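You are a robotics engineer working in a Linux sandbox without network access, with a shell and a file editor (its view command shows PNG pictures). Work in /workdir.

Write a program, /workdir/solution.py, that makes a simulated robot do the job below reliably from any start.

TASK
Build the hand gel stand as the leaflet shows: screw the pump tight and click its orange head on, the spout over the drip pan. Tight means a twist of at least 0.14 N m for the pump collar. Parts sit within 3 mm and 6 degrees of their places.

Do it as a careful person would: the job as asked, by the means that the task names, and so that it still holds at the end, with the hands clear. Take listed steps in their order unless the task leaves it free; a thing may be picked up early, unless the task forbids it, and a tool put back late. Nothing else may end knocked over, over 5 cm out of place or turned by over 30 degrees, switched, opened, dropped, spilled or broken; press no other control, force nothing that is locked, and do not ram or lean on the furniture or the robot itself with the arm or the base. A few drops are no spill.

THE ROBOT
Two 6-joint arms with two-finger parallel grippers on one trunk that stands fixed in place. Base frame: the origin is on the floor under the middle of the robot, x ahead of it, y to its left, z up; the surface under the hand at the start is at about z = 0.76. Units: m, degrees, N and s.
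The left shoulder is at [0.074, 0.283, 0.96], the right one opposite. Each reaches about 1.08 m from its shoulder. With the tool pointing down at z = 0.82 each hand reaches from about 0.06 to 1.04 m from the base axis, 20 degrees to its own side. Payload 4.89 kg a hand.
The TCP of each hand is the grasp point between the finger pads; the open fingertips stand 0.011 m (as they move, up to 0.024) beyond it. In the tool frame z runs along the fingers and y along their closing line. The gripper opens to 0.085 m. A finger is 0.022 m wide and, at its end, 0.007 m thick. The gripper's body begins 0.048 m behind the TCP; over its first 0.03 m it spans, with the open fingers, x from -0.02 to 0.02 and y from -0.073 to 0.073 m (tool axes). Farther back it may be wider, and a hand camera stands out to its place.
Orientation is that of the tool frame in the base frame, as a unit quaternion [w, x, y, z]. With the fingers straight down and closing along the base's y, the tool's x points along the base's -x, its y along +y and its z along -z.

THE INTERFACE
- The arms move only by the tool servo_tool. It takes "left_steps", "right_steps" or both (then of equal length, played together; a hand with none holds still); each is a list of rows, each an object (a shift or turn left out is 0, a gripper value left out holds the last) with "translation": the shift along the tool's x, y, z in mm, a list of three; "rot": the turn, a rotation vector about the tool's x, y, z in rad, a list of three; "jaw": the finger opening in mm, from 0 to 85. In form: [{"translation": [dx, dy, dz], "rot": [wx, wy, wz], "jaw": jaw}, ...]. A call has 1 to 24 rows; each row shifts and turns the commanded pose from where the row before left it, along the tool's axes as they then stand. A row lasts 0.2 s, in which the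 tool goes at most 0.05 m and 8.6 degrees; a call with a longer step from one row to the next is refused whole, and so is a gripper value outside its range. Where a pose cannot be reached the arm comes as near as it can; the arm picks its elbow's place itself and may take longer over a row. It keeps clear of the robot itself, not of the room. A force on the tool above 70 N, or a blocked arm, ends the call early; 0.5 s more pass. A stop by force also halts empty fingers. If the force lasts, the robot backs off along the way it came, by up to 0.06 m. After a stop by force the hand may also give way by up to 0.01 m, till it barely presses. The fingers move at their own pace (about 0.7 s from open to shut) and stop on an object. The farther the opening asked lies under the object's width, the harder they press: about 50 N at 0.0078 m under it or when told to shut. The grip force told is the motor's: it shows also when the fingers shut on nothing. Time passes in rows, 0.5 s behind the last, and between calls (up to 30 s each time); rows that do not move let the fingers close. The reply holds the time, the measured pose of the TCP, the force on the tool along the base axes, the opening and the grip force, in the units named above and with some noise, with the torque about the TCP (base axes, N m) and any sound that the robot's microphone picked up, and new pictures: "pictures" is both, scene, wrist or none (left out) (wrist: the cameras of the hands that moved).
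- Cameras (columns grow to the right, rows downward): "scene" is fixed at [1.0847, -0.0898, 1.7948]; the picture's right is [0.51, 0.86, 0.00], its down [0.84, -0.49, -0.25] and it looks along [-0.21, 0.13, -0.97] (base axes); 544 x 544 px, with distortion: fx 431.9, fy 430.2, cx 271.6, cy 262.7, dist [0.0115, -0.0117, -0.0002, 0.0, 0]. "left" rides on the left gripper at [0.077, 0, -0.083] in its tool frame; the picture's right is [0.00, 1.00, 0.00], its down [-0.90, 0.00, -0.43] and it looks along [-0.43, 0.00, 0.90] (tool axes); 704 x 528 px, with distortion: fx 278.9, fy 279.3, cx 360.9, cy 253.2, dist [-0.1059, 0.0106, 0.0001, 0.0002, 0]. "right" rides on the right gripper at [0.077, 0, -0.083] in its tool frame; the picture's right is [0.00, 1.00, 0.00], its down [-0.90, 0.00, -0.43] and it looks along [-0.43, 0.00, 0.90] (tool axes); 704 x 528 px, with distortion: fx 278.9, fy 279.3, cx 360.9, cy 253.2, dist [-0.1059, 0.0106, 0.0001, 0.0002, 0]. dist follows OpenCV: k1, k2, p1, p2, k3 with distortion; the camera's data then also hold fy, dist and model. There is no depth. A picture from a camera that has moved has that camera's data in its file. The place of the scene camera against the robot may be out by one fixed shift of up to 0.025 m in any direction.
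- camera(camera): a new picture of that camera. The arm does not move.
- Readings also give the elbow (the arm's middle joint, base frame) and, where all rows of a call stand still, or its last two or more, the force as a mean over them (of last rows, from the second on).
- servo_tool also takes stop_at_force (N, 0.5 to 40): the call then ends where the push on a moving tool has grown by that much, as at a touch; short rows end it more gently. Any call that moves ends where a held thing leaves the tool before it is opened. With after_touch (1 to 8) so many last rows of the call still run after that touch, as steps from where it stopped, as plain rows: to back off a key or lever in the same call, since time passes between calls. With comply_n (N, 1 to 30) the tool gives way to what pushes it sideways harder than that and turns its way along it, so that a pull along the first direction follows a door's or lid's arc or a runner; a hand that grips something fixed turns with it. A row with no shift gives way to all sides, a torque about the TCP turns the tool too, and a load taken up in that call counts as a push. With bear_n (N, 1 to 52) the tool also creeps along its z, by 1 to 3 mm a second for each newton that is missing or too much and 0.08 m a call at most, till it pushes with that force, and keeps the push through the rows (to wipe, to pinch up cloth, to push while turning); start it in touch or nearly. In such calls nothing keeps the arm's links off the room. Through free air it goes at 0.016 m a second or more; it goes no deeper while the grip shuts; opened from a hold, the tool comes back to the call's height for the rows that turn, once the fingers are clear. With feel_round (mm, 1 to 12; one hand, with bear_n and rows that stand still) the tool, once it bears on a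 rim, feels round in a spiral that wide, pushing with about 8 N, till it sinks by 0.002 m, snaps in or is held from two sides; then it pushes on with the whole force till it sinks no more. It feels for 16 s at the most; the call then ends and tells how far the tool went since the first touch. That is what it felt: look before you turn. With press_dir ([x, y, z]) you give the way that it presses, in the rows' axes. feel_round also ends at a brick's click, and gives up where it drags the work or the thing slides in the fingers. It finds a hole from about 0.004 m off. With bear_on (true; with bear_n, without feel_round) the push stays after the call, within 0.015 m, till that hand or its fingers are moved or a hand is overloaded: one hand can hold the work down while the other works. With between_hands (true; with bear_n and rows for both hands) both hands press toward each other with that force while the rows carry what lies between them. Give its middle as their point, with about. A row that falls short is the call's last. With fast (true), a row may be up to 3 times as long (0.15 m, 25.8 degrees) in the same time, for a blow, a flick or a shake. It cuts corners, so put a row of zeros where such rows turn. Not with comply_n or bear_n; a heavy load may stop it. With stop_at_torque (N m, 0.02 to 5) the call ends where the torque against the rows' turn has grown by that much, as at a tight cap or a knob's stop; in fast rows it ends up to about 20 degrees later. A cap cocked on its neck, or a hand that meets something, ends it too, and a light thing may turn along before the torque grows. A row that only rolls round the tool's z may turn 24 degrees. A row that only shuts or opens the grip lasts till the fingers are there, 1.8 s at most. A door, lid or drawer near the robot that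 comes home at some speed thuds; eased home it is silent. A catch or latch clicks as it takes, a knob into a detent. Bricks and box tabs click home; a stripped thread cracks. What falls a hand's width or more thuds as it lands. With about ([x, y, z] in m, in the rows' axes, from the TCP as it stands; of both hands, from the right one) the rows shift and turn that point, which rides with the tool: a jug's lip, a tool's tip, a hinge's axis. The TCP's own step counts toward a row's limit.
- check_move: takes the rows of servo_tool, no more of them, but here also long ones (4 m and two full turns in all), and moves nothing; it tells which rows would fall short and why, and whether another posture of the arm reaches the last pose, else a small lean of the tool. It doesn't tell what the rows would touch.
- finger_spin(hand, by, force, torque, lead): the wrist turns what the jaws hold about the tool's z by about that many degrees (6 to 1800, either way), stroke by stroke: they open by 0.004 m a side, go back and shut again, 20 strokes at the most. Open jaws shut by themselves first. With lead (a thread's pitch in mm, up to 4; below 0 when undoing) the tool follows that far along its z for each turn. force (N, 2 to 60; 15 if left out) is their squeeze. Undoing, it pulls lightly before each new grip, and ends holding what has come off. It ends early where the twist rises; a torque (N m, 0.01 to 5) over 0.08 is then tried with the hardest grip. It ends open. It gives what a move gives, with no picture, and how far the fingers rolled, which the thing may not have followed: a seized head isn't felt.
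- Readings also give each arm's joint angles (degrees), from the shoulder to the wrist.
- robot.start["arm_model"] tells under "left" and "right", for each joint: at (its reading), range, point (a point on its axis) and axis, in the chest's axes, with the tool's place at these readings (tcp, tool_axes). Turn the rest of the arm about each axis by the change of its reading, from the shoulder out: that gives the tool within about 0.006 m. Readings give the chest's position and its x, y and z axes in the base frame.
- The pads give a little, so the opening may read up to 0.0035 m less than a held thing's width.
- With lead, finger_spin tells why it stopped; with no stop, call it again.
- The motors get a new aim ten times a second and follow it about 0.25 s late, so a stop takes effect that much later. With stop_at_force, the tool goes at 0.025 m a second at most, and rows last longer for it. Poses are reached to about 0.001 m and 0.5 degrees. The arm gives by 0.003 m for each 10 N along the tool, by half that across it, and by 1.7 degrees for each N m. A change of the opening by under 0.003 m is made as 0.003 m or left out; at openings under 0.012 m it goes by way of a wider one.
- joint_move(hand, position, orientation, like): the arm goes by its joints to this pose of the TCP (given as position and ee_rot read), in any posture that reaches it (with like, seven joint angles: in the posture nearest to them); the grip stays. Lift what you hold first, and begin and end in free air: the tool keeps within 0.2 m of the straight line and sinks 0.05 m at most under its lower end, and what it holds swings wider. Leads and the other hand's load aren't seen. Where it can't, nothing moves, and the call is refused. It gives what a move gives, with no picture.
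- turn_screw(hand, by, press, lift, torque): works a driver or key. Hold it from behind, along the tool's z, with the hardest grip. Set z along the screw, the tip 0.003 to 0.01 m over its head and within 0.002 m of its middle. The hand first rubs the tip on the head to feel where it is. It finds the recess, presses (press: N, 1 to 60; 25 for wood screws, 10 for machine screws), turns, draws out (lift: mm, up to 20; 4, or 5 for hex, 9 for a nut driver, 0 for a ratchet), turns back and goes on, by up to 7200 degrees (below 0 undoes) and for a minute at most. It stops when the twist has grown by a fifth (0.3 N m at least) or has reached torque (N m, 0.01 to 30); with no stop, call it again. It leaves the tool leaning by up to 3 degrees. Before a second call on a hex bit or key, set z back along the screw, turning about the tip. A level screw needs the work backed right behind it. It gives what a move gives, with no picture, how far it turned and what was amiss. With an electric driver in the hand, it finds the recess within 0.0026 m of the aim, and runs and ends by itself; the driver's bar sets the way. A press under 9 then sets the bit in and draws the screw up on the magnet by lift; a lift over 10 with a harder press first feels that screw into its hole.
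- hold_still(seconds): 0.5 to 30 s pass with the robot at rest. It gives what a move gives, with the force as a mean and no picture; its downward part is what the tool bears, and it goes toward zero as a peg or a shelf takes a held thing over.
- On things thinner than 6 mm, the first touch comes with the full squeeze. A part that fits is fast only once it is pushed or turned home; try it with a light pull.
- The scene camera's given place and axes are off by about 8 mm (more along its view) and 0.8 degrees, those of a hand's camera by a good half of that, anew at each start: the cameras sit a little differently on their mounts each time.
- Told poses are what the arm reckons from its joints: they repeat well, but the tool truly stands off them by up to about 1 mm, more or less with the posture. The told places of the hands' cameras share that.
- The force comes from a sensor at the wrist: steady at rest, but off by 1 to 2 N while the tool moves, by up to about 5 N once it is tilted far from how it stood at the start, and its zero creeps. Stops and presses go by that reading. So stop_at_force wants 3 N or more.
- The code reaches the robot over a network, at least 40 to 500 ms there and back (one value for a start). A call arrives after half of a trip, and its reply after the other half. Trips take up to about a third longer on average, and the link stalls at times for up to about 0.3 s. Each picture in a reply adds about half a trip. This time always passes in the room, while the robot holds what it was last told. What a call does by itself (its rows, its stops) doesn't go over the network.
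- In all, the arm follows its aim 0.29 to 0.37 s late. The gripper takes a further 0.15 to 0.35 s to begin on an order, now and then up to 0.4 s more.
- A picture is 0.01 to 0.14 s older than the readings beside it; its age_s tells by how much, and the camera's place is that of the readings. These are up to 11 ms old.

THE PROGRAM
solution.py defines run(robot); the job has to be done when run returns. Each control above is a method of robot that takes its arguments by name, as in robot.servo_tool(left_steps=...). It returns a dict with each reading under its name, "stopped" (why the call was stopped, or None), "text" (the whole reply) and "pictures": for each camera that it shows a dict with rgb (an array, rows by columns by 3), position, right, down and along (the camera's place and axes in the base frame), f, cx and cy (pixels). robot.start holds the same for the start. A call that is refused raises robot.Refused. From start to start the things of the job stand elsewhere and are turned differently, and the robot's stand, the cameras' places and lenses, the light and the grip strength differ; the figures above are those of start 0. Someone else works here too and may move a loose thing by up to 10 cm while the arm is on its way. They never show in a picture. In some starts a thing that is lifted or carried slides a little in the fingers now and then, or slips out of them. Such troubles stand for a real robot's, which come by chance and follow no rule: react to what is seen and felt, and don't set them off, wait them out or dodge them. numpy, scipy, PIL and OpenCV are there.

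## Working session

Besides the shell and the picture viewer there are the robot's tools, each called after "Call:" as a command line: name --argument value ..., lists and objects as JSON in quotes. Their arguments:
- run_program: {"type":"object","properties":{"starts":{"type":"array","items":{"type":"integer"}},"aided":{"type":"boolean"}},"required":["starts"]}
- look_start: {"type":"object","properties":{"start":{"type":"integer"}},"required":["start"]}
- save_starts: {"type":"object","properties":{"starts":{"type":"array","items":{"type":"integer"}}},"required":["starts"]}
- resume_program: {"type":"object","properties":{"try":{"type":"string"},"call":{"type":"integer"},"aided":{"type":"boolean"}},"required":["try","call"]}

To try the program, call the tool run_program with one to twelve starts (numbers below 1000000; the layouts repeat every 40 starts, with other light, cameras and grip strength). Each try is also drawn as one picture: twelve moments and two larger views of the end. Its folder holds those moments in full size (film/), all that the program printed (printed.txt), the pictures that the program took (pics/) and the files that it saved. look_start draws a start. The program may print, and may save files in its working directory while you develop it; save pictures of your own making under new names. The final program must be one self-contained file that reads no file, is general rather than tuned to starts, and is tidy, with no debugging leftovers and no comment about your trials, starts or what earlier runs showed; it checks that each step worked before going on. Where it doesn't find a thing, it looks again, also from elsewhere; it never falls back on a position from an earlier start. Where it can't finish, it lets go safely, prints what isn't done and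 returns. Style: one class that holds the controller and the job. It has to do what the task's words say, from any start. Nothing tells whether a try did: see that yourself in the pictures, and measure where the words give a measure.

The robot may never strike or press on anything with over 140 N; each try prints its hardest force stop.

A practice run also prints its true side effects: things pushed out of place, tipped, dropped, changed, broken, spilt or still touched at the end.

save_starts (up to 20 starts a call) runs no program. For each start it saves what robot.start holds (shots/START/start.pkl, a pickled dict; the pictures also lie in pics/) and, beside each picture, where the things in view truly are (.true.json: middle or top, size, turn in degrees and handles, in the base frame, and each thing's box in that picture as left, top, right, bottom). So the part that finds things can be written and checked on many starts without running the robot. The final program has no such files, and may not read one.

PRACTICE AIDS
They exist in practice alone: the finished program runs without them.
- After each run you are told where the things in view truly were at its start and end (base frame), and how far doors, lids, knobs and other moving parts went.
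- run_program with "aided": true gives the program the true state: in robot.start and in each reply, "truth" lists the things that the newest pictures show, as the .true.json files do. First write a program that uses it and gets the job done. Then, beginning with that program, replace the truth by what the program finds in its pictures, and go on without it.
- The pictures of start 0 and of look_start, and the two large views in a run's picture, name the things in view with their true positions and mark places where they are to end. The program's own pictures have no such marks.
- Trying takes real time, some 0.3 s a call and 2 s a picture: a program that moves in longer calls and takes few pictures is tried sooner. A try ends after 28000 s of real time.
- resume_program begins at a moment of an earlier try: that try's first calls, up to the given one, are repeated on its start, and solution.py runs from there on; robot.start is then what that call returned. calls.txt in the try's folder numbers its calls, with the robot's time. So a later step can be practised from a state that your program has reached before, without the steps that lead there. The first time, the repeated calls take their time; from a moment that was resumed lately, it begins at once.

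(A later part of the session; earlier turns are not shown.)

```bash
cd /workdir && cat src/m_move.py src/n_look.py src/o_search.py
```

```text
# --------------------------------------------------------------------------------------------------------- job
STAND_OFF = 50.0
CLOSE_OFF = 30.0
LIFT = 45.0
SQUEEZE = 2.5
TIGHT = 0.2
PECKS = sorted(lattice(*[np.arange(-2, 3) * 1.1] * 2, 0), key=norm)[:13]
SLIDES = lattice((-7, 0, 7), 0, (0, 6, 12), 0, (-10, 0, 10), 0)


class GelStand:
    """The controller and the job.  A step that fails raises RuntimeError."""

    def __init__(self, robot):
        self.robot, self.state = robot, dict(robot.start)
        self.mounts = {side: np.zeros(6) for side in SIDES}
        self.greens = {side: np.log((115, 145, 118)) for side in SIDES}
        self.grasps = {name: make_grasps(name) for name in PARTS}
        self.lenses = robot.start['pictures']
        self.aim = {side: self.tool(side) for side in SIDES}
        self.things = {}  # the pose of each thing whose place is known
        self.surveyed = False
        self.lost = {}  # each part that has to be looked for, with its last pose if it had one
        self.unseen = None  # the height up to which there may be things that are not known
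        self.built = []
        self.picks = {name: collections.Counter() for name in PARTS}  # how often by which arm and across which width
        self.leaflet_home = None
        self.working = 'left'  # the arm that has the room above the table
        self.tight = False
        self.held = None
        self.random = np.random.default_rng(0)

    # ------------------------------------------------------------------------------------------------ readings
    def command(self, control, **arguments):
        try:
            self.state = getattr(self.robot, control)(**arguments)
        except self.robot.Refused as refusal:
            raise RuntimeError(f'{control} was refused: {refusal}') from refusal
        return self.state

    def tool(self, side):
        rotation = Rotation.from_quat(np.roll(self.state[side + '_ee_rot'], -1)).as_matrix()
        return pose(1000 * np.array(self.state[side + '_position']), rotation)

    def angles(self, side):
        return np.delete(self.state[side + '_joint angles'], 2)

    def gap(self, side):
        return float(np.clip(1000 * self.state[side + '_finger_gap'], 0, 85))

    def gripping(self, side):
        return self.state[side + '_finger_force'] > 4 and self.gap(side) > 1

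    def force(self, side):
        return np.array(self.state.get(side + '_mean force') or self.state[side + '_wrist_force'])

    def load(self, side):
        """Balls that cover the hand and what it holds, in the tool frame."""
        balls = hand_balls(self.gap(side))
        if self.held and self.held.side == side:
            return np.r_[balls, carry(self.held.pose, SHAPES[self.held.name].balls)]
        return balls

    def loose(self):
        return [name for name in PARTS if name in self.things and name not in self.built]

    def scenery(self, *without):
        """The known things, as (shape, pose)."""
        return [(SHAPES[name], T) for name, T in self.things.items() if name not in without]

    def obstacles(self, *without):
        """All on the table that an arm has to keep clear of."""
        found = self.scenery(*without)
        found += [(SHAPES[room], self.things[name]) for name, room in (('board', 'beside'), ('leaflet', 'easel'))
                  if name in self.things and name not in without]
        return found + ([(SHAPES['unseen room'], pose(self.unseen * Z))] if self.unseen else [])

    # -------------------------------------------------------------------------------------------------- motion
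    def follow(self, side, path, jaw=None, rest=3, **options):
        """Moves the tool through poses, a row for each, and lets it come to rest.  Tells what stopped it."""
        rows, aims = [], [self.aim[side]]
        for goal in path:
            step = untwist(inv(aims[-1]) @ goal)
            shift, rot = step[:3].round(1), np.radians(step[3:]).round(3)
            rows.append({'translation': shift.tolist(), 'rot': rot.tolist()})
            aims.append(aims[-1] @ twist(np.r_[shift, np.degrees(rot)]))
        rows, aims = rows + [{} for _ in range(rest)], aims + aims[-1:] * rest
        if jaw is not None:
            rows[0]['jaw'] = float(jaw)
        for first in range(0, len(rows), 24):
            stopped = self.command('servo_tool', **{side + '_steps': rows[first:first + 24]}, **options)['stopped']
            self.aim[side] = aims[min(first + 24, len(rows))]
            if stopped:  # the rows go on from where the tool stands; its turn is read less finely than it is set
                tool = self.tool(side)
                steady = apart(tool, self.aim[side])[1] < 0.7
                self.aim[side] = pose(tool[:3, 3], self.aim[side][:3, :3]) if steady else tool
            if self.held and not self.gripping(self.held.side):
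                raise RuntimeError(f'the {self.held.name} is not in the hand')
            if stopped:
                return stopped
        return None

    def line(self, side, goal, step=20.0, **options):
        length, angle = apart(self.aim[side], goal)
        count = int(max(length / step, angle / 6)) + 1
        return self.follow(side, between(self.aim[side], goal, np.arange(1, count + 1) / count), **options)

    def settle(self, side, within=0.8):
        """In free air: takes out what the tool stands off its aim."""
        goal = self.aim[side]
        for _ in range(2):
            length, angle = apart(self.tool(side), goal)
            if length > within or angle > 0.6:
                self.aim[side] = self.tool(side) if angle > 0.6 else pose(self.tool(side)[:3, 3], goal[:3, :3])
                self.line(side, goal)

    def set_jaw(self, side, opening):
        self.follow(side, [], jaw=opening, rest=3)

    def route(self, side, goal):
        """A free way for the arm to a tool pose, or None: straight pieces in joint space, by way of higher poses."""
        ends = np.array([self.tool(side), goal])
        inward = unit((np.array([60, -420 * SIDES[side], 0]) - ends[:, :3, 3]) * (1, 1, 0))
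        vias = [pose(up * Z + back * inward) @ ends for up in (50, 110, 190, 280) for back in (0, 120)]
        vias += [ends @ pose(-60 * Z), pose(lattice((450, 650), (-250, 0, 250), 1200)) @ DOWN]
        nodes = np.r_[[self.angles(side), joints(side, goal)], joints(side, np.concatenate(vias))]
        if np.isnan(nodes[1, 0]):
            return None
        balls = self.load(side)
        obstacles = self.obstacles() + [(SHAPES['hand room'], self.tool(other)) for other in SIDES if other != side]

        def probe(q):
            tools, arm = forward(side, q)
            return tools, clearance(np.concatenate([carry(tools, balls), arm], 1), obstacles).min(1)

        at_ends = probe(nodes[:2])[1]
        if at_ends[1] < 0:
            return None
        for wanted, extra in ((22, 0), (12, 20), (5, 40)):
            strays = nodes[self.random.integers(0, 2, extra)] + self.random.normal(0, 1, (extra, 6)) * (15, 12, 15, 30, 25, 60)
            q = np.r_[nodes, np.clip(strays - (0, 12, 0, 0, 0, 0), JOINT_LOW, JOINT_HIGH)]
            q = q[~np.isnan(q[:, 0])]
            q = q[(probe(q)[1] > wanted) | (np.arange(len(q)) < 2)]
            lengths = norm((q[:, None] - q) * (2, 2, 1.5, 1, 1, 0.5), axis=2) + 8
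            pieces = {}
            while True:
                total, before = dijkstra(lengths, indices=0, return_predecessors=True)
                if np.isinf(total[1]):
                    break
                way = [1]
                while way[0]:
                    way.insert(0, before[way[0]])
                for a, b in zip(way, way[1:]):
                    if (a, b) not in pieces:
                        count = int(abs((q[a] - q[b]) * (1, 1, 0.8, 0.5, 0.5, 0.3)).max() / 0.6) + 2
                        tools, room = pieces[a, b] = probe(np.linspace(q[a], q[b], count))
                        away = norm(tools[:, None, :3, 3] - ends[:, :3, 3], axis=2)
                        if (room < np.minimum((at_ends - 1.5 + 0.15 * away).min(1), wanted)).any():
                            lengths[a, b] = lengths[b, a] = np.inf
                            break
                else:
                    return [pieces[pair] for pair in zip(way, way[1:])]
        return None

    def travel(self, side, goal, way=None):
        """Takes the tool to a pose along a free way, the slower the nearer it comes to things."""
        path, way = [], way or self.route(side, goal)
        if not way:
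            raise RuntimeError(f'there is no free way for the {side} arm')
        for tools, room in way:
            steps = inv(tools[:-1]) @ tools[1:]
            turned = np.degrees(Rotation.from_matrix(steps[:, :3, :3]).magnitude())
            pace = np.clip(room[1:] / 30, 0.3, 1)
            effort = np.r_[0, np.cumsum(np.maximum(norm(steps[:, :3, 3], axis=1) / 42, turned / 7.5) / pace + 1e-6)]
            marks = np.interp(np.linspace(0, effort[-1], int(effort[-1]) + 2)[1:], effort, np.arange(len(tools)))
            for mark in marks:
                k = min(int(mark), len(steps) - 1)
                path.append(between(tools[k], tools[k + 1], mark - k))
            path.append(tools[-1])
        stopped = self.follow(side, path, rest=2)
        if stopped or max(apart(self.tool(side), goal)) > 12:
            self.aim[side] = self.tool(side)
            raise RuntimeError(f'the {side} arm did not get through: {stopped}')
        self.settle(side, 1.5)

    def park(self, side):
        goal = pose((400, -560 * SIDES[side], 1200)) @ DOWN
        if apart(self.tool(side), goal)[0] > 20:
            self.travel(side, goal)

    def use(self, side):
        """Gives an arm the room above the table."""
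        self.working = side
        for other in SIDES:
            if other != side:
                self.park(other)

    # -------------------------------------------------------------------------------------------------- looking
    def view_of(self, camera, picture):
        balls = [np.r_[carry(self.tool(side), hand_balls(self.gap(side))),
                       forward(side, self.angles(side))[1]] for side in SIDES]
        return make_view(camera, picture, self.mounts[camera], np.concatenate(balls))

    def look(self, side):
        view = self.view_of(side, self.robot.camera(camera=side)['pictures'][side])
        view.colours, self.greens[side] = colour_shares(view.image, self.greens[side])
        view.carried = self.carried(side, self.tool(side))
        return view

    def carried(self, side, tool):
        """What the hand holds at this tool pose, as a list of (shape, pose)."""
        held = self.held
        return [(SHAPES[held.name], tool @ held.pose)] if held and held.side == side else []

    def best_view(self, side, tools, points, normals, taken):
        """Of these tool poses the one that best shows a surface, and from a side that it was not seen from."""
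        balls, scenery = self.load(side), self.scenery()
        tools = tools[tools[:, 2, 2] < -0.1]
        room = room_for(side, tools, balls, self.obstacles()).min(1)
        tools = tools[room > min(20, max(room.max(initial=0) - 3, 4))]
        if not len(tools):
            return None
        cameras = tools @ CAMERA
        ways = cameras[:, None, :3, 3] - points
        worth, ways = np.maximum((ways * normals).sum(2), 0) / norm(ways, axis=2) ** 2, unit(ways)
        ease = np.exp(-abs((joints(side, tools) - self.angles(side)) * (1, 1, 1, 1, 1, 0.5)).max(1) / 400
                      - (angle_between(tools[:, :3, 2], -Z) / 100) ** 2)
        for view in taken:
            aside = norm(ways - unit(view.told[:3, 3] - points), axis=2)
            worth *= np.where(in_sight(view, points, scenery), np.clip(aside, 0.15, 0.75), 1)
            ease *= np.where(view.camera == side, 0.9 + 0.1 * norm(cameras[:, :3, 0] - view.told[:3, 0], axis=1), 1)
        view = self.view_of(side, self.lenses[side])
        pixels = project(view, apply(inv(cameras), points)) - view.middle
        order = np.argsort(-ease * (worth * (abs(pixels + (0, 95)) < (270, 135)).all(2)).sum(1))[:40]
        merits = []
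        for k in order:
            view.told, view.carried = cameras[k], self.carried(side, tools[k])
            view.balls = carry(tools[k], hand_balls(self.gap(side)))
            merits.append(ease[k] * worth[k] @ in_sight(view, points, scenery))
        return tools[order[np.argmax(merits)]] if max(merits) > 0 else None

    def photograph(self, side, tools, points, normals, count, taken=()):
        """Takes pictures of a surface from several of these tool poses."""
        self.use(side)
        some, views = self.random.permutation(len(points))[:250], list(taken)
        for _ in range(count):
            goal = self.best_view(side, tools, points[some], normals[some], views)
            if goal is not None:
                tools = tools[norm(tools[:, :3] - goal[:3], axis=(1, 2)) > 1e-6]
                if way := self.route(side, goal):
                    self.travel(side, goal, way)
                    views.append(self.look(side))
        return views

    def scan(self, points, count, distance, views=()):
        """Takes pictures of a stretch of the table with both hands."""
        for side in SIDES:
            tools = self.random.permutation(around(self.random.permutation(points)[:40], distance))[:5000]
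            views = self.photograph(side, tools, points, Z + 0 * points, count, views)
        return views

    def inspect(self, side, name, count, distances=(190, 250), taken=()):
        """Takes close pictures of a thing from several sides."""
        shape, T = SHAPES[name], self.things[name]
        tools = np.concatenate([around([apply(T, shape.middle)], distance) for distance in distances])
        return self.photograph(side, tools, apply(T, shape.skin + shape.normal), shape.normal @ T[:3, :3].T, count, taken)

    # ------------------------------------------------------------------------------------------------- finding
    def find_bench(self):
        """Finds the board, the foot and the leaflet from high up.  Returns the views and the fits of board and foot."""
        for side in SIDES:
            self.line(side, pose(60 * Z) @ self.aim[side])
        for shift in ((0, 0, 0), (40, 0, 50), (-50, 0, 20)):
            views = []
            for side, s in SIDES.items():
                self.use(side)
                for goal in pose(((640, -130 * s, 1190), (700, -260 * s, 1170))) @ turn(Z, (0, 90 * s)) @ DOWN:
                    self.travel(side, pose(shift) @ goal)
                    views.append(self.look(side))
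            fits = find_board(views)
            if fits and min(fit.match for fit in fits) > 0.55:
                leaflet = find_leaflet(views, fits[0].pose)
                if leaflet.match > 0.4:
                    self.things.update(board=fits[0].pose, foot=fits[1].pose, leaflet=leaflet.pose)
                    self.leaflet_home = leaflet.pose if self.leaflet_home is None else self.leaflet_home
                    return views, fits
        raise RuntimeError('the board with the foot and the leaflet was not found')

    def table(self):
        """Points over the board and the table round it."""
        return apply(self.things['board'], lattice(np.linspace(-290, 270, 15), np.linspace(-450, 490, 22), 20))

    def survey(self):
        """Finds all things, and measures how the cameras sit on the hands."""
        self.things, self.unseen = {}, 1030.0
        views, fits = self.find_bench()
        self.things.update({name: self.seat(name) for name in self.built})

        def calibrate(spans, *without):
            fit_edges(fits, views, self.scenery('board', 'foot', *without), spans, calibrate=True)
            self.things.update(board=fits[0].pose, foot=fits[1].pose)

        self.unseen = 970.0
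        views = self.scan(self.table(), 6, 330, views)
        calibrate((9, 7, 5, 3, 2, 2))
        self.lost = {name: None for name in PARTS if name not in self.built}
        if 'post' in self.lost:
            self.lost['post'] = self.things['board'] @ HOLDER
            self.recognise('post', views, 0.55)
        self.identify(views, self.table(), 0.55)
        self.search()
        close = [view for side in SIDES for view in self.inspect(side, 'foot', 3)]
        views += close
        calibrate((4, 3, 2, 2))
        self.review(close)
        self.surveyed = True

    def lose(self, name, T):
        self.things.pop(name, None)
        self.lost[name] = T

    def identify(self, views, points, least):
        """Picks out the lost parts that the views show on the stretch of table under the points."""
        names = [name for name in PLAINEST_FIRST if name in self.lost]
        for name, T in find_parts(names, views, self.things, points, least).items():
            self.things[name] = T
            del self.lost[name]

    def recognise(self, name, views, least):
        """Looks for a lost part where it was last and, if that was over its seat, on the way down."""
        shape, T, seat, obstacles = SHAPES[name], self.lost[name], self.seat(name), self.scenery()
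        drop = apply(T, shape.middle) - apply(seat, shape.middle)
        heights = np.arange(0, min(drop[2], PARTS[name].rise + 10) if norm(drop[:2]) < 40 else 0, 5)
        found = max((fit_part(shape, start, clearest(views, shape, start, obstacles, 5), obstacles, False)
                     for start in [T, *pose(np.outer(heights, Z)) @ seat]), key=evidence)
        if found.match > least and found.seen > 100:
            self.things[name] = grounded(shape, found.pose, self.things)
            del self.lost[name]

    def search(self, views=()):
        """Looks for the lost parts: in the views at hand, round where they were, then on the whole table."""
        last = {name: apply(T, SHAPES[name].middle) for name, T in self.lost.items() if T is not None}
        square = np.linspace(-170, 170, 11)
        stretches = [lattice(x + square, y + square, TABLE + 20) for x, y, _ in last.values()]
        tries = [(points, 0, 0, 0.68) for points in stretches if views] + [(points, 3, 280, 0.62) for points in stretches]
        for points, count, distance, least in tries + [(self.table(), 6, distance, 0.55) for distance in (330, 280)]:
            if self.lost and count:
                for side in SIDES:
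                    self.park(side)
                self.unseen = 970.0 if 'post' in self.lost else 900.0
                views = self.scan(points, count, distance)
            for name in [name for name in last if name in self.lost]:
                self.recognise(name, views, max(least, 0.62))
            if self.lost:
                self.identify(views, points, least)
        if self.lost:
            raise RuntimeError('not found: ' + ', '.join(self.lost))
        self.unseen = None

    def review(self, views, *without):
        """Checks the loose parts that the views show, and looks for those that have gone from their places."""
        for name in [name for name in self.loose() if name not in without]:
            found = guess(SHAPES[name], self.things[name], (1, 1, 1, 1, 1, 1))
            fit_edges([found], views, self.scenery(name), (4, 3, 2))
            if found.seen > 150 and found.match < 0.4:
                self.lose(name, found.pose)
            elif found.seen > 150 and found.match > 0.65:
                self.things[name] = found.pose
        self.search(views)

    def locate(self, side, name):
        """Measures a loose part from close by, and finds it anew if it has been moved.  Returns the views."""
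        for _ in range(3):
            views = self.inspect(side, name, 2)
            found = polish(SHAPES[name], self.things[name], views, self.scenery(name))
            if found.match > 0.58 and found.seen > 100:
                self.things[name] = grounded(found.shape, found.pose, self.things)
                self.review(views, name)
                return views
            self.lose(name, self.things[name])
            self.search(views)
        raise RuntimeError(f'the {name} does not show well enough')

    def measure(self, names, views):
        """Measures the foot and these parts on it.  Returns their fits."""
        fits = {}
        for name in dict.fromkeys(['foot', *names]):
            doubt = (2, 2, 0.2, 0.05, 0.05, 1) if name == 'foot' else (2, 2, 1, 1, 1, 2)
            fits[name] = guess(SHAPES[name], self.things[name], doubt, self.things[name])
        fit_edges(list(fits.values()), views, self.scenery(*fits), (5, 3, 2, 2))
        if fits['foot'].seen > 300 and fits['foot'].match < 0.4:
            self.surveyed = False
            raise RuntimeError('the foot is not where it was')
        self.things.update({name: fit.pose for name, fit in fits.items() if fit.seen > 60 and fit.match > 0.45})
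        return fits
```

```bash
cd /workdir && cat src/p_plan.py; cat src/r_job.py
```

```text
    # ------------------------------------------------------------------------------------------------ planning
    def seat(self, name):
        """Where a part belongs, as the foot stands."""
        if name == 'foot':
            return self.things['foot']
        return self.things['foot'] @ pose(-THREAD * (name == 'pump' and self.tight) * Z) @ PARTS[name].seat

    def seat_on(self, name, mate):
        """Where a part belongs, as the part that takes it really stands."""
        nominal, T, top = self.seat(mate), self.things[mate], SHAPES[mate].high[2] * Z
        shift = (apply(T, top) - apply(nominal, top)) * (1, 1, 0)
        yaw = untwist(inv(nominal) @ T)[5] if mate in ('pan', 'cradle') else 0
        return pose(shift) @ nominal @ turn(Z, yaw) @ inv(nominal) @ self.seat(name)

    def lift(self, name, T):
        """How far a part has to be raised from this pose to come free."""
        x, y, z = apply(T, SHAPES[name].middle) - apply(self.seat(name), SHAPES[name].middle)
        return max(LIFT, PARTS[name].rise + 20 - z) if np.hypot(x, y) < 15 else LIFT

    def rate(self, name, grasps, T, useful=True):
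        """What each grasp of a part at this pose costs each arm, and the tool poses that go with the costs."""
        tools = (T @ PARTS[name].same)[:, None] @ grasps['tool']
        level = (tools[..., 2, 2] < 0.05) & (abs(tools[..., 2, 1]) < 0.8)
        costs, chosen, obstacles = [], [], self.obstacles(name)
        for side, wanted in zip(SIDES, np.broadcast_to(useful, (2, len(grasps)))):
            room = np.where((wanted & level)[..., None], (12.0, 30.0), 0)
            for width in np.unique(grasps['width']):
                shut, wide = hand_balls(width), hand_balls(opening_for(width))
                checks = [(0, 0, shut), (0, 0, wide), (0, STAND_OFF, wide), (0, STAND_OFF / 2, wide)]
                for up, back, balls in checks + [(up, 0, shut) for up in np.arange(self.lift(name, T), 5, -22)]:
                    open_ = (room > LEAST_ROOM).all(-1) & (grasps['width'] == width)
                    room[open_] = np.minimum(room[open_], room_for(
                        side, pose(up * Z) @ tools[open_] @ pose(-back * Z), balls, obstacles))
            cost = awkwardness(side, tools, room)
            costs.append(cost.min(0))
            chosen.append(tools[cost.argmin(0), np.arange(len(grasps))])
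        return SimpleNamespace(pose=T, cost=np.array(costs), tool=np.array(chosen))

    def resting_places(self, name):
        """Free poses on the board in which to put a part down and take it anew."""
        shape, board, others = SHAPES[name], self.things['board'], self.scenery(name)
        spots = apply(board, lattice(np.linspace(-100, 100, 7), np.linspace(-285, 285, 16), BOARD))
        rings = np.multiply.outer(np.arange(10, 130, 12), turn(Z, np.arange(0, 360, 12.0))[:, :3, 0])
        probes = spots[:, None, None] + rings + 15 * Z
        free = clearance(np.pad(probes, [(0, 0)] * 3 + [(0, 1)]), others).min(2) > 13
        merit = np.cumprod(free, 1).sum(1) - norm(spots[:, :2] - (700, 0), axis=1) / 120
        places = []
        for _ in range(3):
            spot = spots[merit.argmax()]
            merit[norm(spots - spot, axis=1) < 130] = -np.inf
            for up in PARTS[name].rests:
                places += [T for T in pose(spot) @ resting(shape, up, range(0, 360, 45))
                           if clearance(carry(pose(15 * Z) @ T, shape.balls), others).min() > 10]
        return places

    def plan(self, name, aside=False):
        """The next leg of a part's way to its seat: the arm, the grasp, and the pose in which to let go; or None.
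        With aside it leads to a resting place in any case.  What has been tried before counts as worse."""
        grasps, T = self.grasps[name], self.things[name]
        if self.rate(name, grasps, T).cost.min() > 9:
            more = make_grasps(name, scant=True)
            grasps = np.r_[grasps, more[np.isfinite(self.rate(name, more, T).cost).any(0)]]
        nodes = [self.rate(name, grasps, T), self.rate(name, grasps, self.seat(name), grasps['firm'])]
        picks = self.picks[name]
        nodes[0].cost += [[4 * picks[side, width] for width in grasps['width']] for side in SIDES]
        known = np.isfinite(nodes[0].cost) | np.isfinite(nodes[1].cost)
        for useful, enough in ((None, 28), (known, 50), (True, np.inf)):
            if useful is not None and all(np.isfinite(node.cost).any() for node in nodes[:2]):
                nodes[2:] = [self.rate(name, grasps, place, useful) for place in self.resting_places(name)]
            legs = {(a, b): nodes[a].cost + nodes[b].cost + grasps['strain'] * (1 if b == 1 else 0.3)
                    for a in range(len(nodes)) for b in range(1, len(nodes))}
            lengths = np.full((len(nodes), len(nodes)), np.inf)
            for pair, costs in legs.items():
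                lengths[pair] = np.inf if aside and pair == (0, 1) else costs.min() + 6 + 2 * sum(picks.values())
            total, before = dijkstra(lengths, indices=0, return_predecessors=True)
            if total[1] < enough:
                break
        if np.isinf(total[1]):
            return None
        stop = 1
        while before[stop]:
            stop = before[stop]
        arm, k = np.unravel_index(legs[0, stop].argmin(), legs[0, stop].shape)
        held = inv(nodes[stop].tool[arm, k]) @ nodes[stop].pose
        return SimpleNamespace(name=name, side=list(SIDES)[arm], width=grasps['width'][k], pose=held, cost=total[1],
                               start=nodes[0].tool[arm, k] @ held, goal=nodes[stop].pose, final=stop == 1)

    def in_the_way_later(self):
        """The parts that would be hard to reach once those before them are built in."""
        now, names = dict(self.things), []
        for name in PARTS:
            if name != 'pan' and self.rate(name, self.grasps[name], now[name]).cost.min() > 12:
                names.append(name)
            self.things[name] = self.seat(name)
        self.things = now
        return names

    def easiest(self, tools, gap, name):
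        """Of several ways to work on a thing, each a column of tool poses, the easiest: the arm and its first pose."""
        options, flat = [], tools.reshape(-1, 4, 4)
        for side in SIDES:
            costs = awkwardness(side, flat, room_for(side, flat, hand_balls(gap), self.obstacles(name)))
            options += [(cost, side, tool) for cost, tool in zip(costs.reshape(tools.shape[:2]).max(0), tools[0])]
        cost, side, tool = min(options, key=lambda option: option[0])
        if np.isinf(cost):
            raise RuntimeError(f'there is no room for a hand at the {name}')
        return side, tool

    def from_above(self, point, gap, turns, name, leans=np.eye(4)[None]):
        """The arm and the tool pose to work on a part from above, with room to turn through these angles."""
        tools = (pose(point) @ turn(Z, np.arange(0, 360, 10.0)) @ DOWN @ leans[:, None]).reshape(-1, 4, 4)
        return self.easiest(tools @ twist(lattice(0, 0, (0, -CLOSE_OFF), 0, 0, [0, *turns]))[:, None], gap, name)

    def hindrance(self, name, grasps, changes):
        """What it would cost to take a part and to fit it if things stood otherwise or, for None, were gone."""
        now = self.things
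        self.things = {other: T for other, T in {**now, **changes}.items() if T is not None}
        cost = self.rate(name, grasps, now[name]).cost.min()
        cost += self.rate(name, grasps, self.seat(name), grasps['firm']).cost.min()
        self.things = now
        return cost

    def obstruction(self, name):
        """What stands most in the way of a part and can be moved; for the leaflet also how far to slide it."""
        grasps = np.r_[self.grasps[name], make_grasps(name, scant=True)]
        ends = np.array([self.things[name], self.seat(name)])[:, :3, 3]
        away = {other: norm(ends - self.things[other][:3, 3], axis=1).min() for other in self.loose() if other != name}
        near = [other for other in sorted(away, key=away.get) if away[other] < 180]
        for other in sorted(near + ['leaflet'], key=lambda other: self.hindrance(name, grasps, {other: None})):
            if other == 'leaflet':
                beside, costs = [(SHAPES['beside'], self.things['board'])], {}
                for way in range(-270, 271, 45):
                    T = self.leaflet_slid(way)
                    if clearance(carry(T, SHAPES['leaflet'].balls), beside, floor=0).min() > 20:
                        costs[way] = self.hindrance(name, grasps, {other: T}) + abs(way) / 100
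                if np.isfinite(min(costs.values(), default=np.inf)) and (way := min(costs, key=costs.get)):
                    return other, way
            elif self.plan(other, aside=True):
                return other, None
        raise RuntimeError(f'there is no way to take the {name} and fit it')

    def leaflet_slid(self, way):
        return pose(way * self.things['board'][:3, 1]) @ self.things['leaflet']

    # ----------------------------------------------------------------------------------------------- the steps
    def offset(self, name):
        """How far a part is from its seat: across, in height, and in degrees."""
        seat, T = self.seat(name), self.things[name]
        if name == 'pump':
            T = pose(T[:3, 3], align(Z, T[:3, 2])[:3, :3] @ seat[:3, :3])
        x, y, z = apply(T, SHAPES[name].middle) - apply(seat, SHAPES[name].middle)
        return np.hypot(x, y), z, apart(seat, T)[1]

    def check(self, name):
        """Looks at a part that may be in its seat, and tells whether it is."""
        def nearest_twin(T):
            return min(T @ PARTS[name].same, key=lambda twin: sum(apart(twin, self.seat(name))))

        self.things[name] = nearest_twin(self.things[name])
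        if self.offset(name)[0] > 10:
            return False
        if name == 'pump':
            self.things[name] = pose(self.things[name][:3, 3], self.seat(name)[:3, :3])
        views = self.inspect(self.working, name, 2)
        match = self.measure([name], views)[name].match
        if match < 0.66:
            starts = self.things[name], self.seat(name)
            found = max((polish(SHAPES[name], T, views, self.scenery(name)) for T in starts), key=evidence)
            if found.match > max(match + 0.06, 0.55):
                self.things[name], match = nearest_twin(found.pose), found.match
        across, height, angle = self.offset(name)
        play = 5 if name in ('bottle', 'pump', 'head') else 3
        return match > 0.5 and across < play and -5 < height < (4 if name == 'post' else 2.5) and angle < 6

    def install(self, name):
        """Tells whether a part is in its seat; if it is not, takes it one leg of its way there."""
        if self.check(name):
            return True
        across, height, _ = self.offset(name)
        if name == 'head' and across < 5 and 0 < height < 9:
            self.press_home()
            if self.check(name):
                return True
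        self.pick(name)
        if not self.held.final:
            self.put_down(self.held.goal)
        elif not self.insert():
            print(f'The {name} does not go in.')
            for mate in (dict(PARTS[name].gates).keys() - {'pump'}) & set(self.built[-1:]):
                self.insist(self.install, mate, 6)
        return False

    def put_aside(self, name):
        self.pick(name, aside=True)
        self.put_down(self.held.goal)
        return True

    def put_back(self, name):
        """Tells whether the leaflet stands where it stood; if it does not, slides it back."""
        way = (self.leaflet_home - self.things[name])[:3, 3] @ self.things['board'][:3, 1]
        if abs(way) > 15:
            self.slide_leaflet(way)
        return abs(way) <= 15

    def insist(self, step, name, attempts):
        """Repeats a step till it tells that it is done."""
        for _ in range(attempts):
            try:
                self.empty_hand()
                if not self.surveyed:
                    self.survey()
                self.search()
                if step(name):
                    return True
            except RuntimeError as trouble:
                print(f'At the {name}: {trouble}.')
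        return False

    def build(self):
        if not self.insist(lambda _: self.surveyed, 'start', 3):
            raise RuntimeError('not all things were found')
        for name in self.in_the_way_later():
            self.insist(self.put_aside, name, 4)
        for name in PARTS:
            if not self.insist(self.install, name, 14):
                raise RuntimeError(f'the {name} could not be fitted')
            if name == 'pump' and not self.insist(self.screw, name, 3):
                raise RuntimeError('the pump does not get tight')
            if name == 'head' and not self.insist(self.centre, 'bottle', 4):
                print('The bottle stands a little off the middle of its place.')
            self.built.append(name)

    def finish(self):
        """Leaves the leaflet where it stood, and the hands empty and clear of the stand."""
        with contextlib.suppress(RuntimeError):
            self.empty_hand()
        with contextlib.suppress(RuntimeError):
            if self.held:
                self.line(self.held.side, pose(-400 * Z) @ self.aim[self.held.side], step=3, stop_at_force=4)
                self.let_go()
        self.lost = {}
        if self.surveyed and not self.insist(self.put_back, 'leaflet', 4):
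            print('Not done: the leaflet is not back in its place.')
        for side in SIDES:
            with contextlib.suppress(RuntimeError):
                self.park(side)

    def run(self):
        try:
            self.build()
        except RuntimeError as trouble:
            print(f'Stopped: {trouble}.')
        self.finish()
        missing = [name for name in PARTS if name not in self.built]
        print('Not done: ' + ', '.join(missing) + '.' if missing else 'The stand is built.')


def run(robot):
    GelStand(robot).run()
```

```bash
cd /workdir && cat src/q_hand.py
```

```text
    # ------------------------------------------------------------------------------------------------ handling
    def come_in(self, side, tool, opening, distance=STAND_OFF):
        """Brings the open hand in front of a tool pose."""
        self.use(side)
        self.set_jaw(side, opening)
        self.travel(side, tool @ pose(-distance * Z))

    def reach(self, side, tool):
        """Goes the last stretch to a tool pose, feeling its way."""
        distance = apart(self.aim[side], tool)[0]
        self.line(side, tool @ pose((5 - distance) * Z), step=3, rest=0)
        stopped = self.line(side, tool, step=3, stop_at_force=6)
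        if stopped and (short := apart(self.tool(side), tool)[0]) > 2.5:
            self.back_out(side, distance - short)
            raise RuntimeError('the fingers met something')

    def back_out(self, side, distance=STAND_OFF):
        self.line(side, self.aim[side] @ pose(-distance * Z), step=10)

    def nearest_arm(self, name):
        return 'left' if self.things[name][1, 3] > 0 else 'right'

    def make_room(self, name):
        other, way = self.obstruction(name)
        if other == 'leaflet':
            self.slide_leaflet(way)
        else:
            self.put_aside(other)

    def measure_leaflet(self, side):
        T = self.things['leaflet']
        found = guess(SHAPES['leaflet'], T, (8, 8, 0.5, 0.2, 0.2, 2), pose(T[:3, 3]))
        fit_edges([found], self.inspect(side, 'leaflet', 2, (330,)), self.scenery('leaflet'), (10, 6, 4, 3))
        if found.match < 0.4:
            raise RuntimeError('the leaflet is not where it should be')
        self.things['leaflet'] = found.pose

    def slide_leaflet(self, way):
        """Takes the leaflet's stand by its top edge and slides it along the board, which gives an elbow room."""
        swept = [(SHAPES['easel'], self.leaflet_slid(some)) for some in (0, way)]
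        for name in self.loose():
            if clearance(carry(self.things[name], SHAPES[name].balls), swept, floor=0).min() < 8:
                self.put_aside(name)
        self.measure_leaflet(self.nearest_arm('leaflet'))
        spots = twist(lattice(0, np.arange(-160, 161, 40), SHAPES['leaflet'].high[2], (-25, 0, 25), 0, 0))
        grips = (spots[:, None] @ turn(Z, (-90, 90)) @ DOWN).reshape(-1, 4, 4)
        tools = np.array([self.leaflet_slid(some) @ grips for some in np.linspace(0, way, 5)])
        side, tool = self.easiest(np.r_[tools, tools @ pose(-STAND_OFF * Z)], 30, 'leaflet')
        self.come_in(side, tool, 30)
        self.reach(side, tool)
        self.set_jaw(side, 0)
        if self.gripping(side):
            along = self.things['board'][:3, 1]
            self.line(side, pose(way * along) @ tool, step=5, stop_at_force=20)
            self.things['leaflet'] = self.leaflet_slid((self.tool(side) - tool)[:3, 3] @ along)
        self.set_jaw(side, 30)
        self.back_out(side)
        self.measure_leaflet(side)

    def pick(self, name, aside=False):
        """Takes a part and lifts it."""
        leg, shape = self.plan(name, aside), SHAPES[name]
        side = leg.side if leg else self.nearest_arm(name)
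        views = self.locate(side, name)
        leg = self.plan(name, aside)
        if not leg:
            self.make_room(name)
            raise RuntimeError(f'room had to be made for the {name}')
        if leg.side != side:
            side, views = leg.side, self.inspect(leg.side, name, 2)
        self.come_in(side, leg.start @ inv(leg.pose), opening_for(leg.width))
        last = [self.look(side)]
        fits = [guess(shape, leg.start, (1.5, 1.5, 0.4, 1.5, 1.5, 1.5)) for _ in range(2)]
        for fit, some in zip(fits, (last, views + last)):
            fit_edges([fit], some, self.scenery(name), (3, 2, 2))
        if fits[0].match < 0.45:
            self.lose(name, leg.start)
            self.search(last)
            raise RuntimeError(f'the {name} has been moved')
        start = fits[1].pose
        self.picks[name][side, leg.width] += 1
        self.reach(side, start @ inv(leg.pose))
        self.set_jaw(side, leg.width - SQUEEZE)
        # The jaws centre the part between them, but leave it where it is along the pads.
        leg.pose = pose((inv(self.tool(side)) @ start @ inv(leg.pose))[:3, 3] * (1, 0, 1)) @ leg.pose
        self.held = leg
        del self.things[name]
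        self.line(side, pose(self.lift(name, start) * Z) @ self.aim[side], step=6)
        self.check_hold(self.look(side))

    def check_hold(self, view):
        """Measures how the part sits between the fingers."""
        held, tool = self.held, self.tool(self.held.side)
        view = SimpleNamespace(**{**vars(view), 'carried': []})

        def fit(slide, doubt, spans):
            found = guess(SHAPES[held.name], tool @ twist(slide) @ held.pose, doubt, tool)
            fit_edges([found], [view], self.scenery(), spans)
            return found

        def better(old, new, margin):
            return new if new.match > old.match + margin else old

        firm, loose = (0.5, 0.5, 0.5, 1, 3, 1), (3, 0.5, 3, 1, 8, 1)
        found = better(fit(np.zeros(6), firm, (4, 3, 2, 2)), fit(np.zeros(6), loose, (16, 10, 6, 3, 2, 2)), 0.08)
        if found.match < 0.66 and found.seen > 100:
            fits = [fit(slide, loose, (8, 5, 3, 2, 2)) for slide in SLIDES]
            found = better(found, max(fits, key=lambda slid: slid.match), 0.16)
        if found.match < 0.45:
            raise RuntimeError(f'the {held.name} does not sit in the hand as it should')
        held.pose = inv(tool) @ found.pose

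    def let_go(self):
        held, self.held = self.held, None
        self.things[held.name] = self.tool(held.side) @ held.pose
        self.set_jaw(held.side, opening_for(held.width))
        self.back_out(held.side)

    def put_down(self, goal):
        """Sets the held part down at a pose."""
        held = self.held
        self.travel(held.side, pose(LIFT * Z) @ goal @ inv(held.pose))
        with contextlib.suppress(RuntimeError):
            self.check_hold(self.look(held.side))
        tool = goal @ inv(held.pose)
        if not self.line(held.side, pose(5 * Z) @ tool, step=3, stop_at_force=5):
            self.line(held.side, pose(-8 * Z) @ tool, step=1, stop_at_force=4)
        self.let_go()

    def empty_hand(self):
        """After a step went wrong: puts down what is held.  What has slipped out is in its seat or lost."""
        held = self.held
        if held and self.gripping(held.side):
            grasp = np.array([(inv(held.pose), held.width, 0, False)], self.grasps[held.name].dtype)
            arm = list(SIDES).index(held.side)
            places = [self.rate(held.name, grasp, T) for T in self.resting_places(held.name) + [held.start]]
            best = min(places, key=lambda place: place.cost[arm, 0])
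            self.put_down(best.tool[arm, 0] @ held.pose if np.isfinite(best.cost[arm, 0]) else held.start)
        elif held:
            self.held, self.things[held.name] = None, self.tool(held.side) @ held.pose
            if self.offset(held.name)[0] < 15:
                self.things[held.name] = self.seat(held.name)
                self.set_jaw(held.side, opening_for(held.width))
                self.back_out(held.side)
            else:
                self.lose(held.name, self.things[held.name])
                self.line(held.side, pose(STAND_OFF * Z) @ self.aim[held.side], step=5, stop_at_force=10)

    # ------------------------------------------------------------------------------------------------- fitting
    def line_up(self):
        """Brings the held part over its seat, and measures it and what takes it.
        Returns the pose in which it has to pass each of its gates, taken down to the height of the seat."""
        held = self.held
        name, side, gates = held.name, held.side, PARTS[held.name].gates
        mates = [mate for mate, _ in gates]

        def hover():
            return pose((PARTS[name].rise + 14) * Z) @ self.seat_on(name, mates[0]) @ inv(held.pose)

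        points, normals = [], []
        for mate, height in gates:
            shape, T = SHAPES[mate], self.things[mate]
            near = np.argsort(norm(apply(T, shape.skin) - apply(self.seat(name), height * Z), axis=1))[:300]
            points.append(apply(T, (shape.skin + shape.normal)[near]))
            normals.append(shape.normal[near] @ T[:3, :3].T)
        tools = pose(lattice((-60, -30, 0, 30, 60), (-60, -30, 0, 30, 60), (15, 45))) @ hover()
        views = self.photograph(side, tools, np.concatenate(points), np.concatenate(normals), 2)
        if views:
            self.check_hold(views[-1])
            self.measure(mates, views)
        self.travel(side, hover())
        views.append(self.look(side))
        self.check_hold(views[-1])
        self.measure(mates, views)
        return [(self.seat_on(name, mate), height) for mate, height in gates]

    def height(self):
        """How far the held part is above its seat."""
        return (self.tool(self.held.side) @ self.held.pose - self.seat(self.held.name))[2, 3]

    def lower(self, gates, aside, floor, push):
        """Lowers the held part through its gates till it meets something: gently at each gate, firmly between."""
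        held, height = self.held, self.height()
        for place, gate in gates + [(gates[-1][0], floor)]:
            for level, step, force in ((gate + 4, 2.5, max(push, 10)), (gate - 5, 0.7, push)):
                if level < height - 0.5:
                    height = level
                    if self.line(held.side, pose(aside + level * Z) @ place @ inv(held.pose), step, stop_at_force=force):
                        return

    def insert(self):
        """Puts the held part in its seat; where it jams, tries again a little aside.  Tells whether it went in."""
        held, gates = self.held, self.line_up()
        side, (place, level) = held.side, gates[0]
        floor = 8 if held.name == 'head' else 0
        for count, peck in enumerate(PECKS):
            aside = self.things['foot'][:3, :3] @ peck
            self.line(side, pose(aside + (level + 4) * Z) @ place @ inv(held.pose), step=3)
            self.settle(side)
            self.lower(gates, aside, floor, PARTS[held.name].push + count / 3)
            height = self.height()
            if self.click_on() if held.name == 'head' else height < 3.5 + count / 2:
                self.let_go()
                return True
            place, gate = min([gate for gate in gates if gate[1] > height - 3] or gates[:1], key=lambda gate: gate[1])
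            level = max(gate, height) if height > gate - 12 else height + 2
            self.line(side, pose((level + 4 - height) * Z) @ self.aim[side], step=2)
        self.line(side, pose((PARTS[held.name].rise + 20 - self.height()) * Z) @ self.aim[side], step=3)
        return False

    def press(self, side, limit):
        """Pushes down in small steps till something clicks or the force is at the limit, and eases off.
        Tells how far the tool sank."""
        rest, top = self.force(side)[2], self.tool(side)[2, 3]
        for _ in range(25):
            clicked = bool(self.state.get('heard'))
            self.line(side, pose(-2.5 * Z) @ self.aim[side])
            if clicked or self.force(side)[2] - rest > limit or top - self.tool(side)[2, 3] > 12:
                break
        sunk = top - self.tool(side)[2, 3]
        for _ in range(8):
            push = self.force(side)[2] - rest
            if push > 3:
                self.line(side, pose(0.35 * push * Z) @ self.aim[side], step=3)
        self.aim[side] = pose(self.tool(side)[:3, 3], self.aim[side][:3, :3])
        return sunk

    def click_on(self):
        """Pushes the held head onto the pump's stem as hard as the grip allows.  Tells whether the stem took it."""
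        side = self.held.side
        self.set_jaw(side, 0)
        return self.press(side, min(self.state[side + '_finger_force'] - 4, 42)) > 2.5

    def press_home(self):
        """Presses the head the rest of the way with the fingertips."""
        tilts = np.array([0, -10, 10, -20, 20])
        tips = turn(Y, tilts) @ pose(9 * np.outer(np.sign(tilts), X) - fingertip(0) * Z)
        side, tool = self.from_above(apply(self.things['head'], SHAPES['head'].high[2] * Z), 0, [], 'head', tips)
        self.come_in(side, tool, 0, CLOSE_OFF)
        self.line(side, pose(5 * Z) @ tool, step=3, stop_at_force=6)
        if self.line(side, pose(-6 * Z) @ tool, step=0.7, stop_at_force=4):
            self.press(side, 55)
        self.back_out(side, CLOSE_OFF)

    def aim_at_collar(self, turns):
        """Picks the arm to take the pump's collar from above, and measures with it, since the arms differ a little.
        Returns the arm, its tool pose at the collar, and how far the bottle stands off the middle of its place."""
        def middle():
            return apply(self.things['foot'] @ PARTS['pump'].seat, (2 + fingertip(COLLAR)) * Z)

        side, tool = self.from_above(middle(), COLLAR + 10, turns, 'pump')
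        self.measure(['bottle'], self.inspect(side, 'bottle', 3))
        shift = (self.seat_on('pump', 'bottle') - self.seat('pump'))[:3, 3]
        return side, pose(middle() + shift, tool[:3, :3]), shift

    def shift_bottle(self, side, goal):
        """Carries the bottle by the gripped collar, just clear of the foot, to this tool pose."""
        self.follow(side, [pose(1.5 * Z) @ goal])
        self.settle(side, 0.6)
        self.follow(side, [goal])

    def screw(self, name):
        """Turns the pump's collar, stroke by stroke.  Tells whether the twist at the wrist shows that it is tight."""
        if self.tight:
            return True
        stroke, zeros = np.linspace(-35, 35, 21), []
        side, tool, shift = self.aim_at_collar(stroke[::4])
        path = tool @ turn(Z, stroke) @ pose(np.outer(stroke - stroke[0], Z) * PITCH / 360)
        self.come_in(side, path[0], COLLAR + 10, CLOSE_OFF)
        self.reach(side, path[0])
        for _ in range(16):
            zeros.append(self.state[side + '_ft_torque'][2])
            self.set_jaw(side, COLLAR - SQUEEZE - 1)
            if not self.gripping(side):
                break
            if self.follow(side, path[1:], stop_at_torque=0.06):
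                self.tight = self.tighten(side, path, np.mean(zeros[-4:]))
            if self.tight:  # the twist has pushed the bottle to the end of its play
                self.shift_bottle(side, pose(tool[:3, 3] - shift, self.aim[side][:3, :3]) @ turn(Z, -4))
            self.set_jaw(side, COLLAR + 10)
            if self.tight:
                break
            self.line(side, path[0])
            self.settle(side)
        self.back_out(side, CLOSE_OFF)
        self.things[name] = self.seat(name)
        return self.tight

    def tighten(self, side, path, zero):
        """Goes on along the stroke in small steps.  Tells whether the twist has become enough."""
        done = np.argmin([apart(self.tool(side), tool)[1] for tool in path])
        for tool in between(path[done], path[-1], np.linspace(0, 1, 2 * (len(path) - done) - 1)[1:]):
            self.follow(side, [tool])
            if self.state[side + '_ft_torque'][2] - zero > TIGHT:
                return True
        return False

    def centre(self, name):
        """Tells whether the bottle stands in the middle of its play; if it does not, shifts it there."""
        side, tool, shift = self.aim_at_collar([])
        if norm(shift) < 1.6:
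            return True
        self.come_in(side, tool, COLLAR + 10, CLOSE_OFF)
        self.reach(side, tool)
        self.set_jaw(side, COLLAR - SQUEEZE)
        self.shift_bottle(side, pose(-shift) @ tool)
        self.set_jaw(side, COLLAR + 10)
        self.back_out(side, CLOSE_OFF)
        self.things[name] = self.seat(name)
        return False
```

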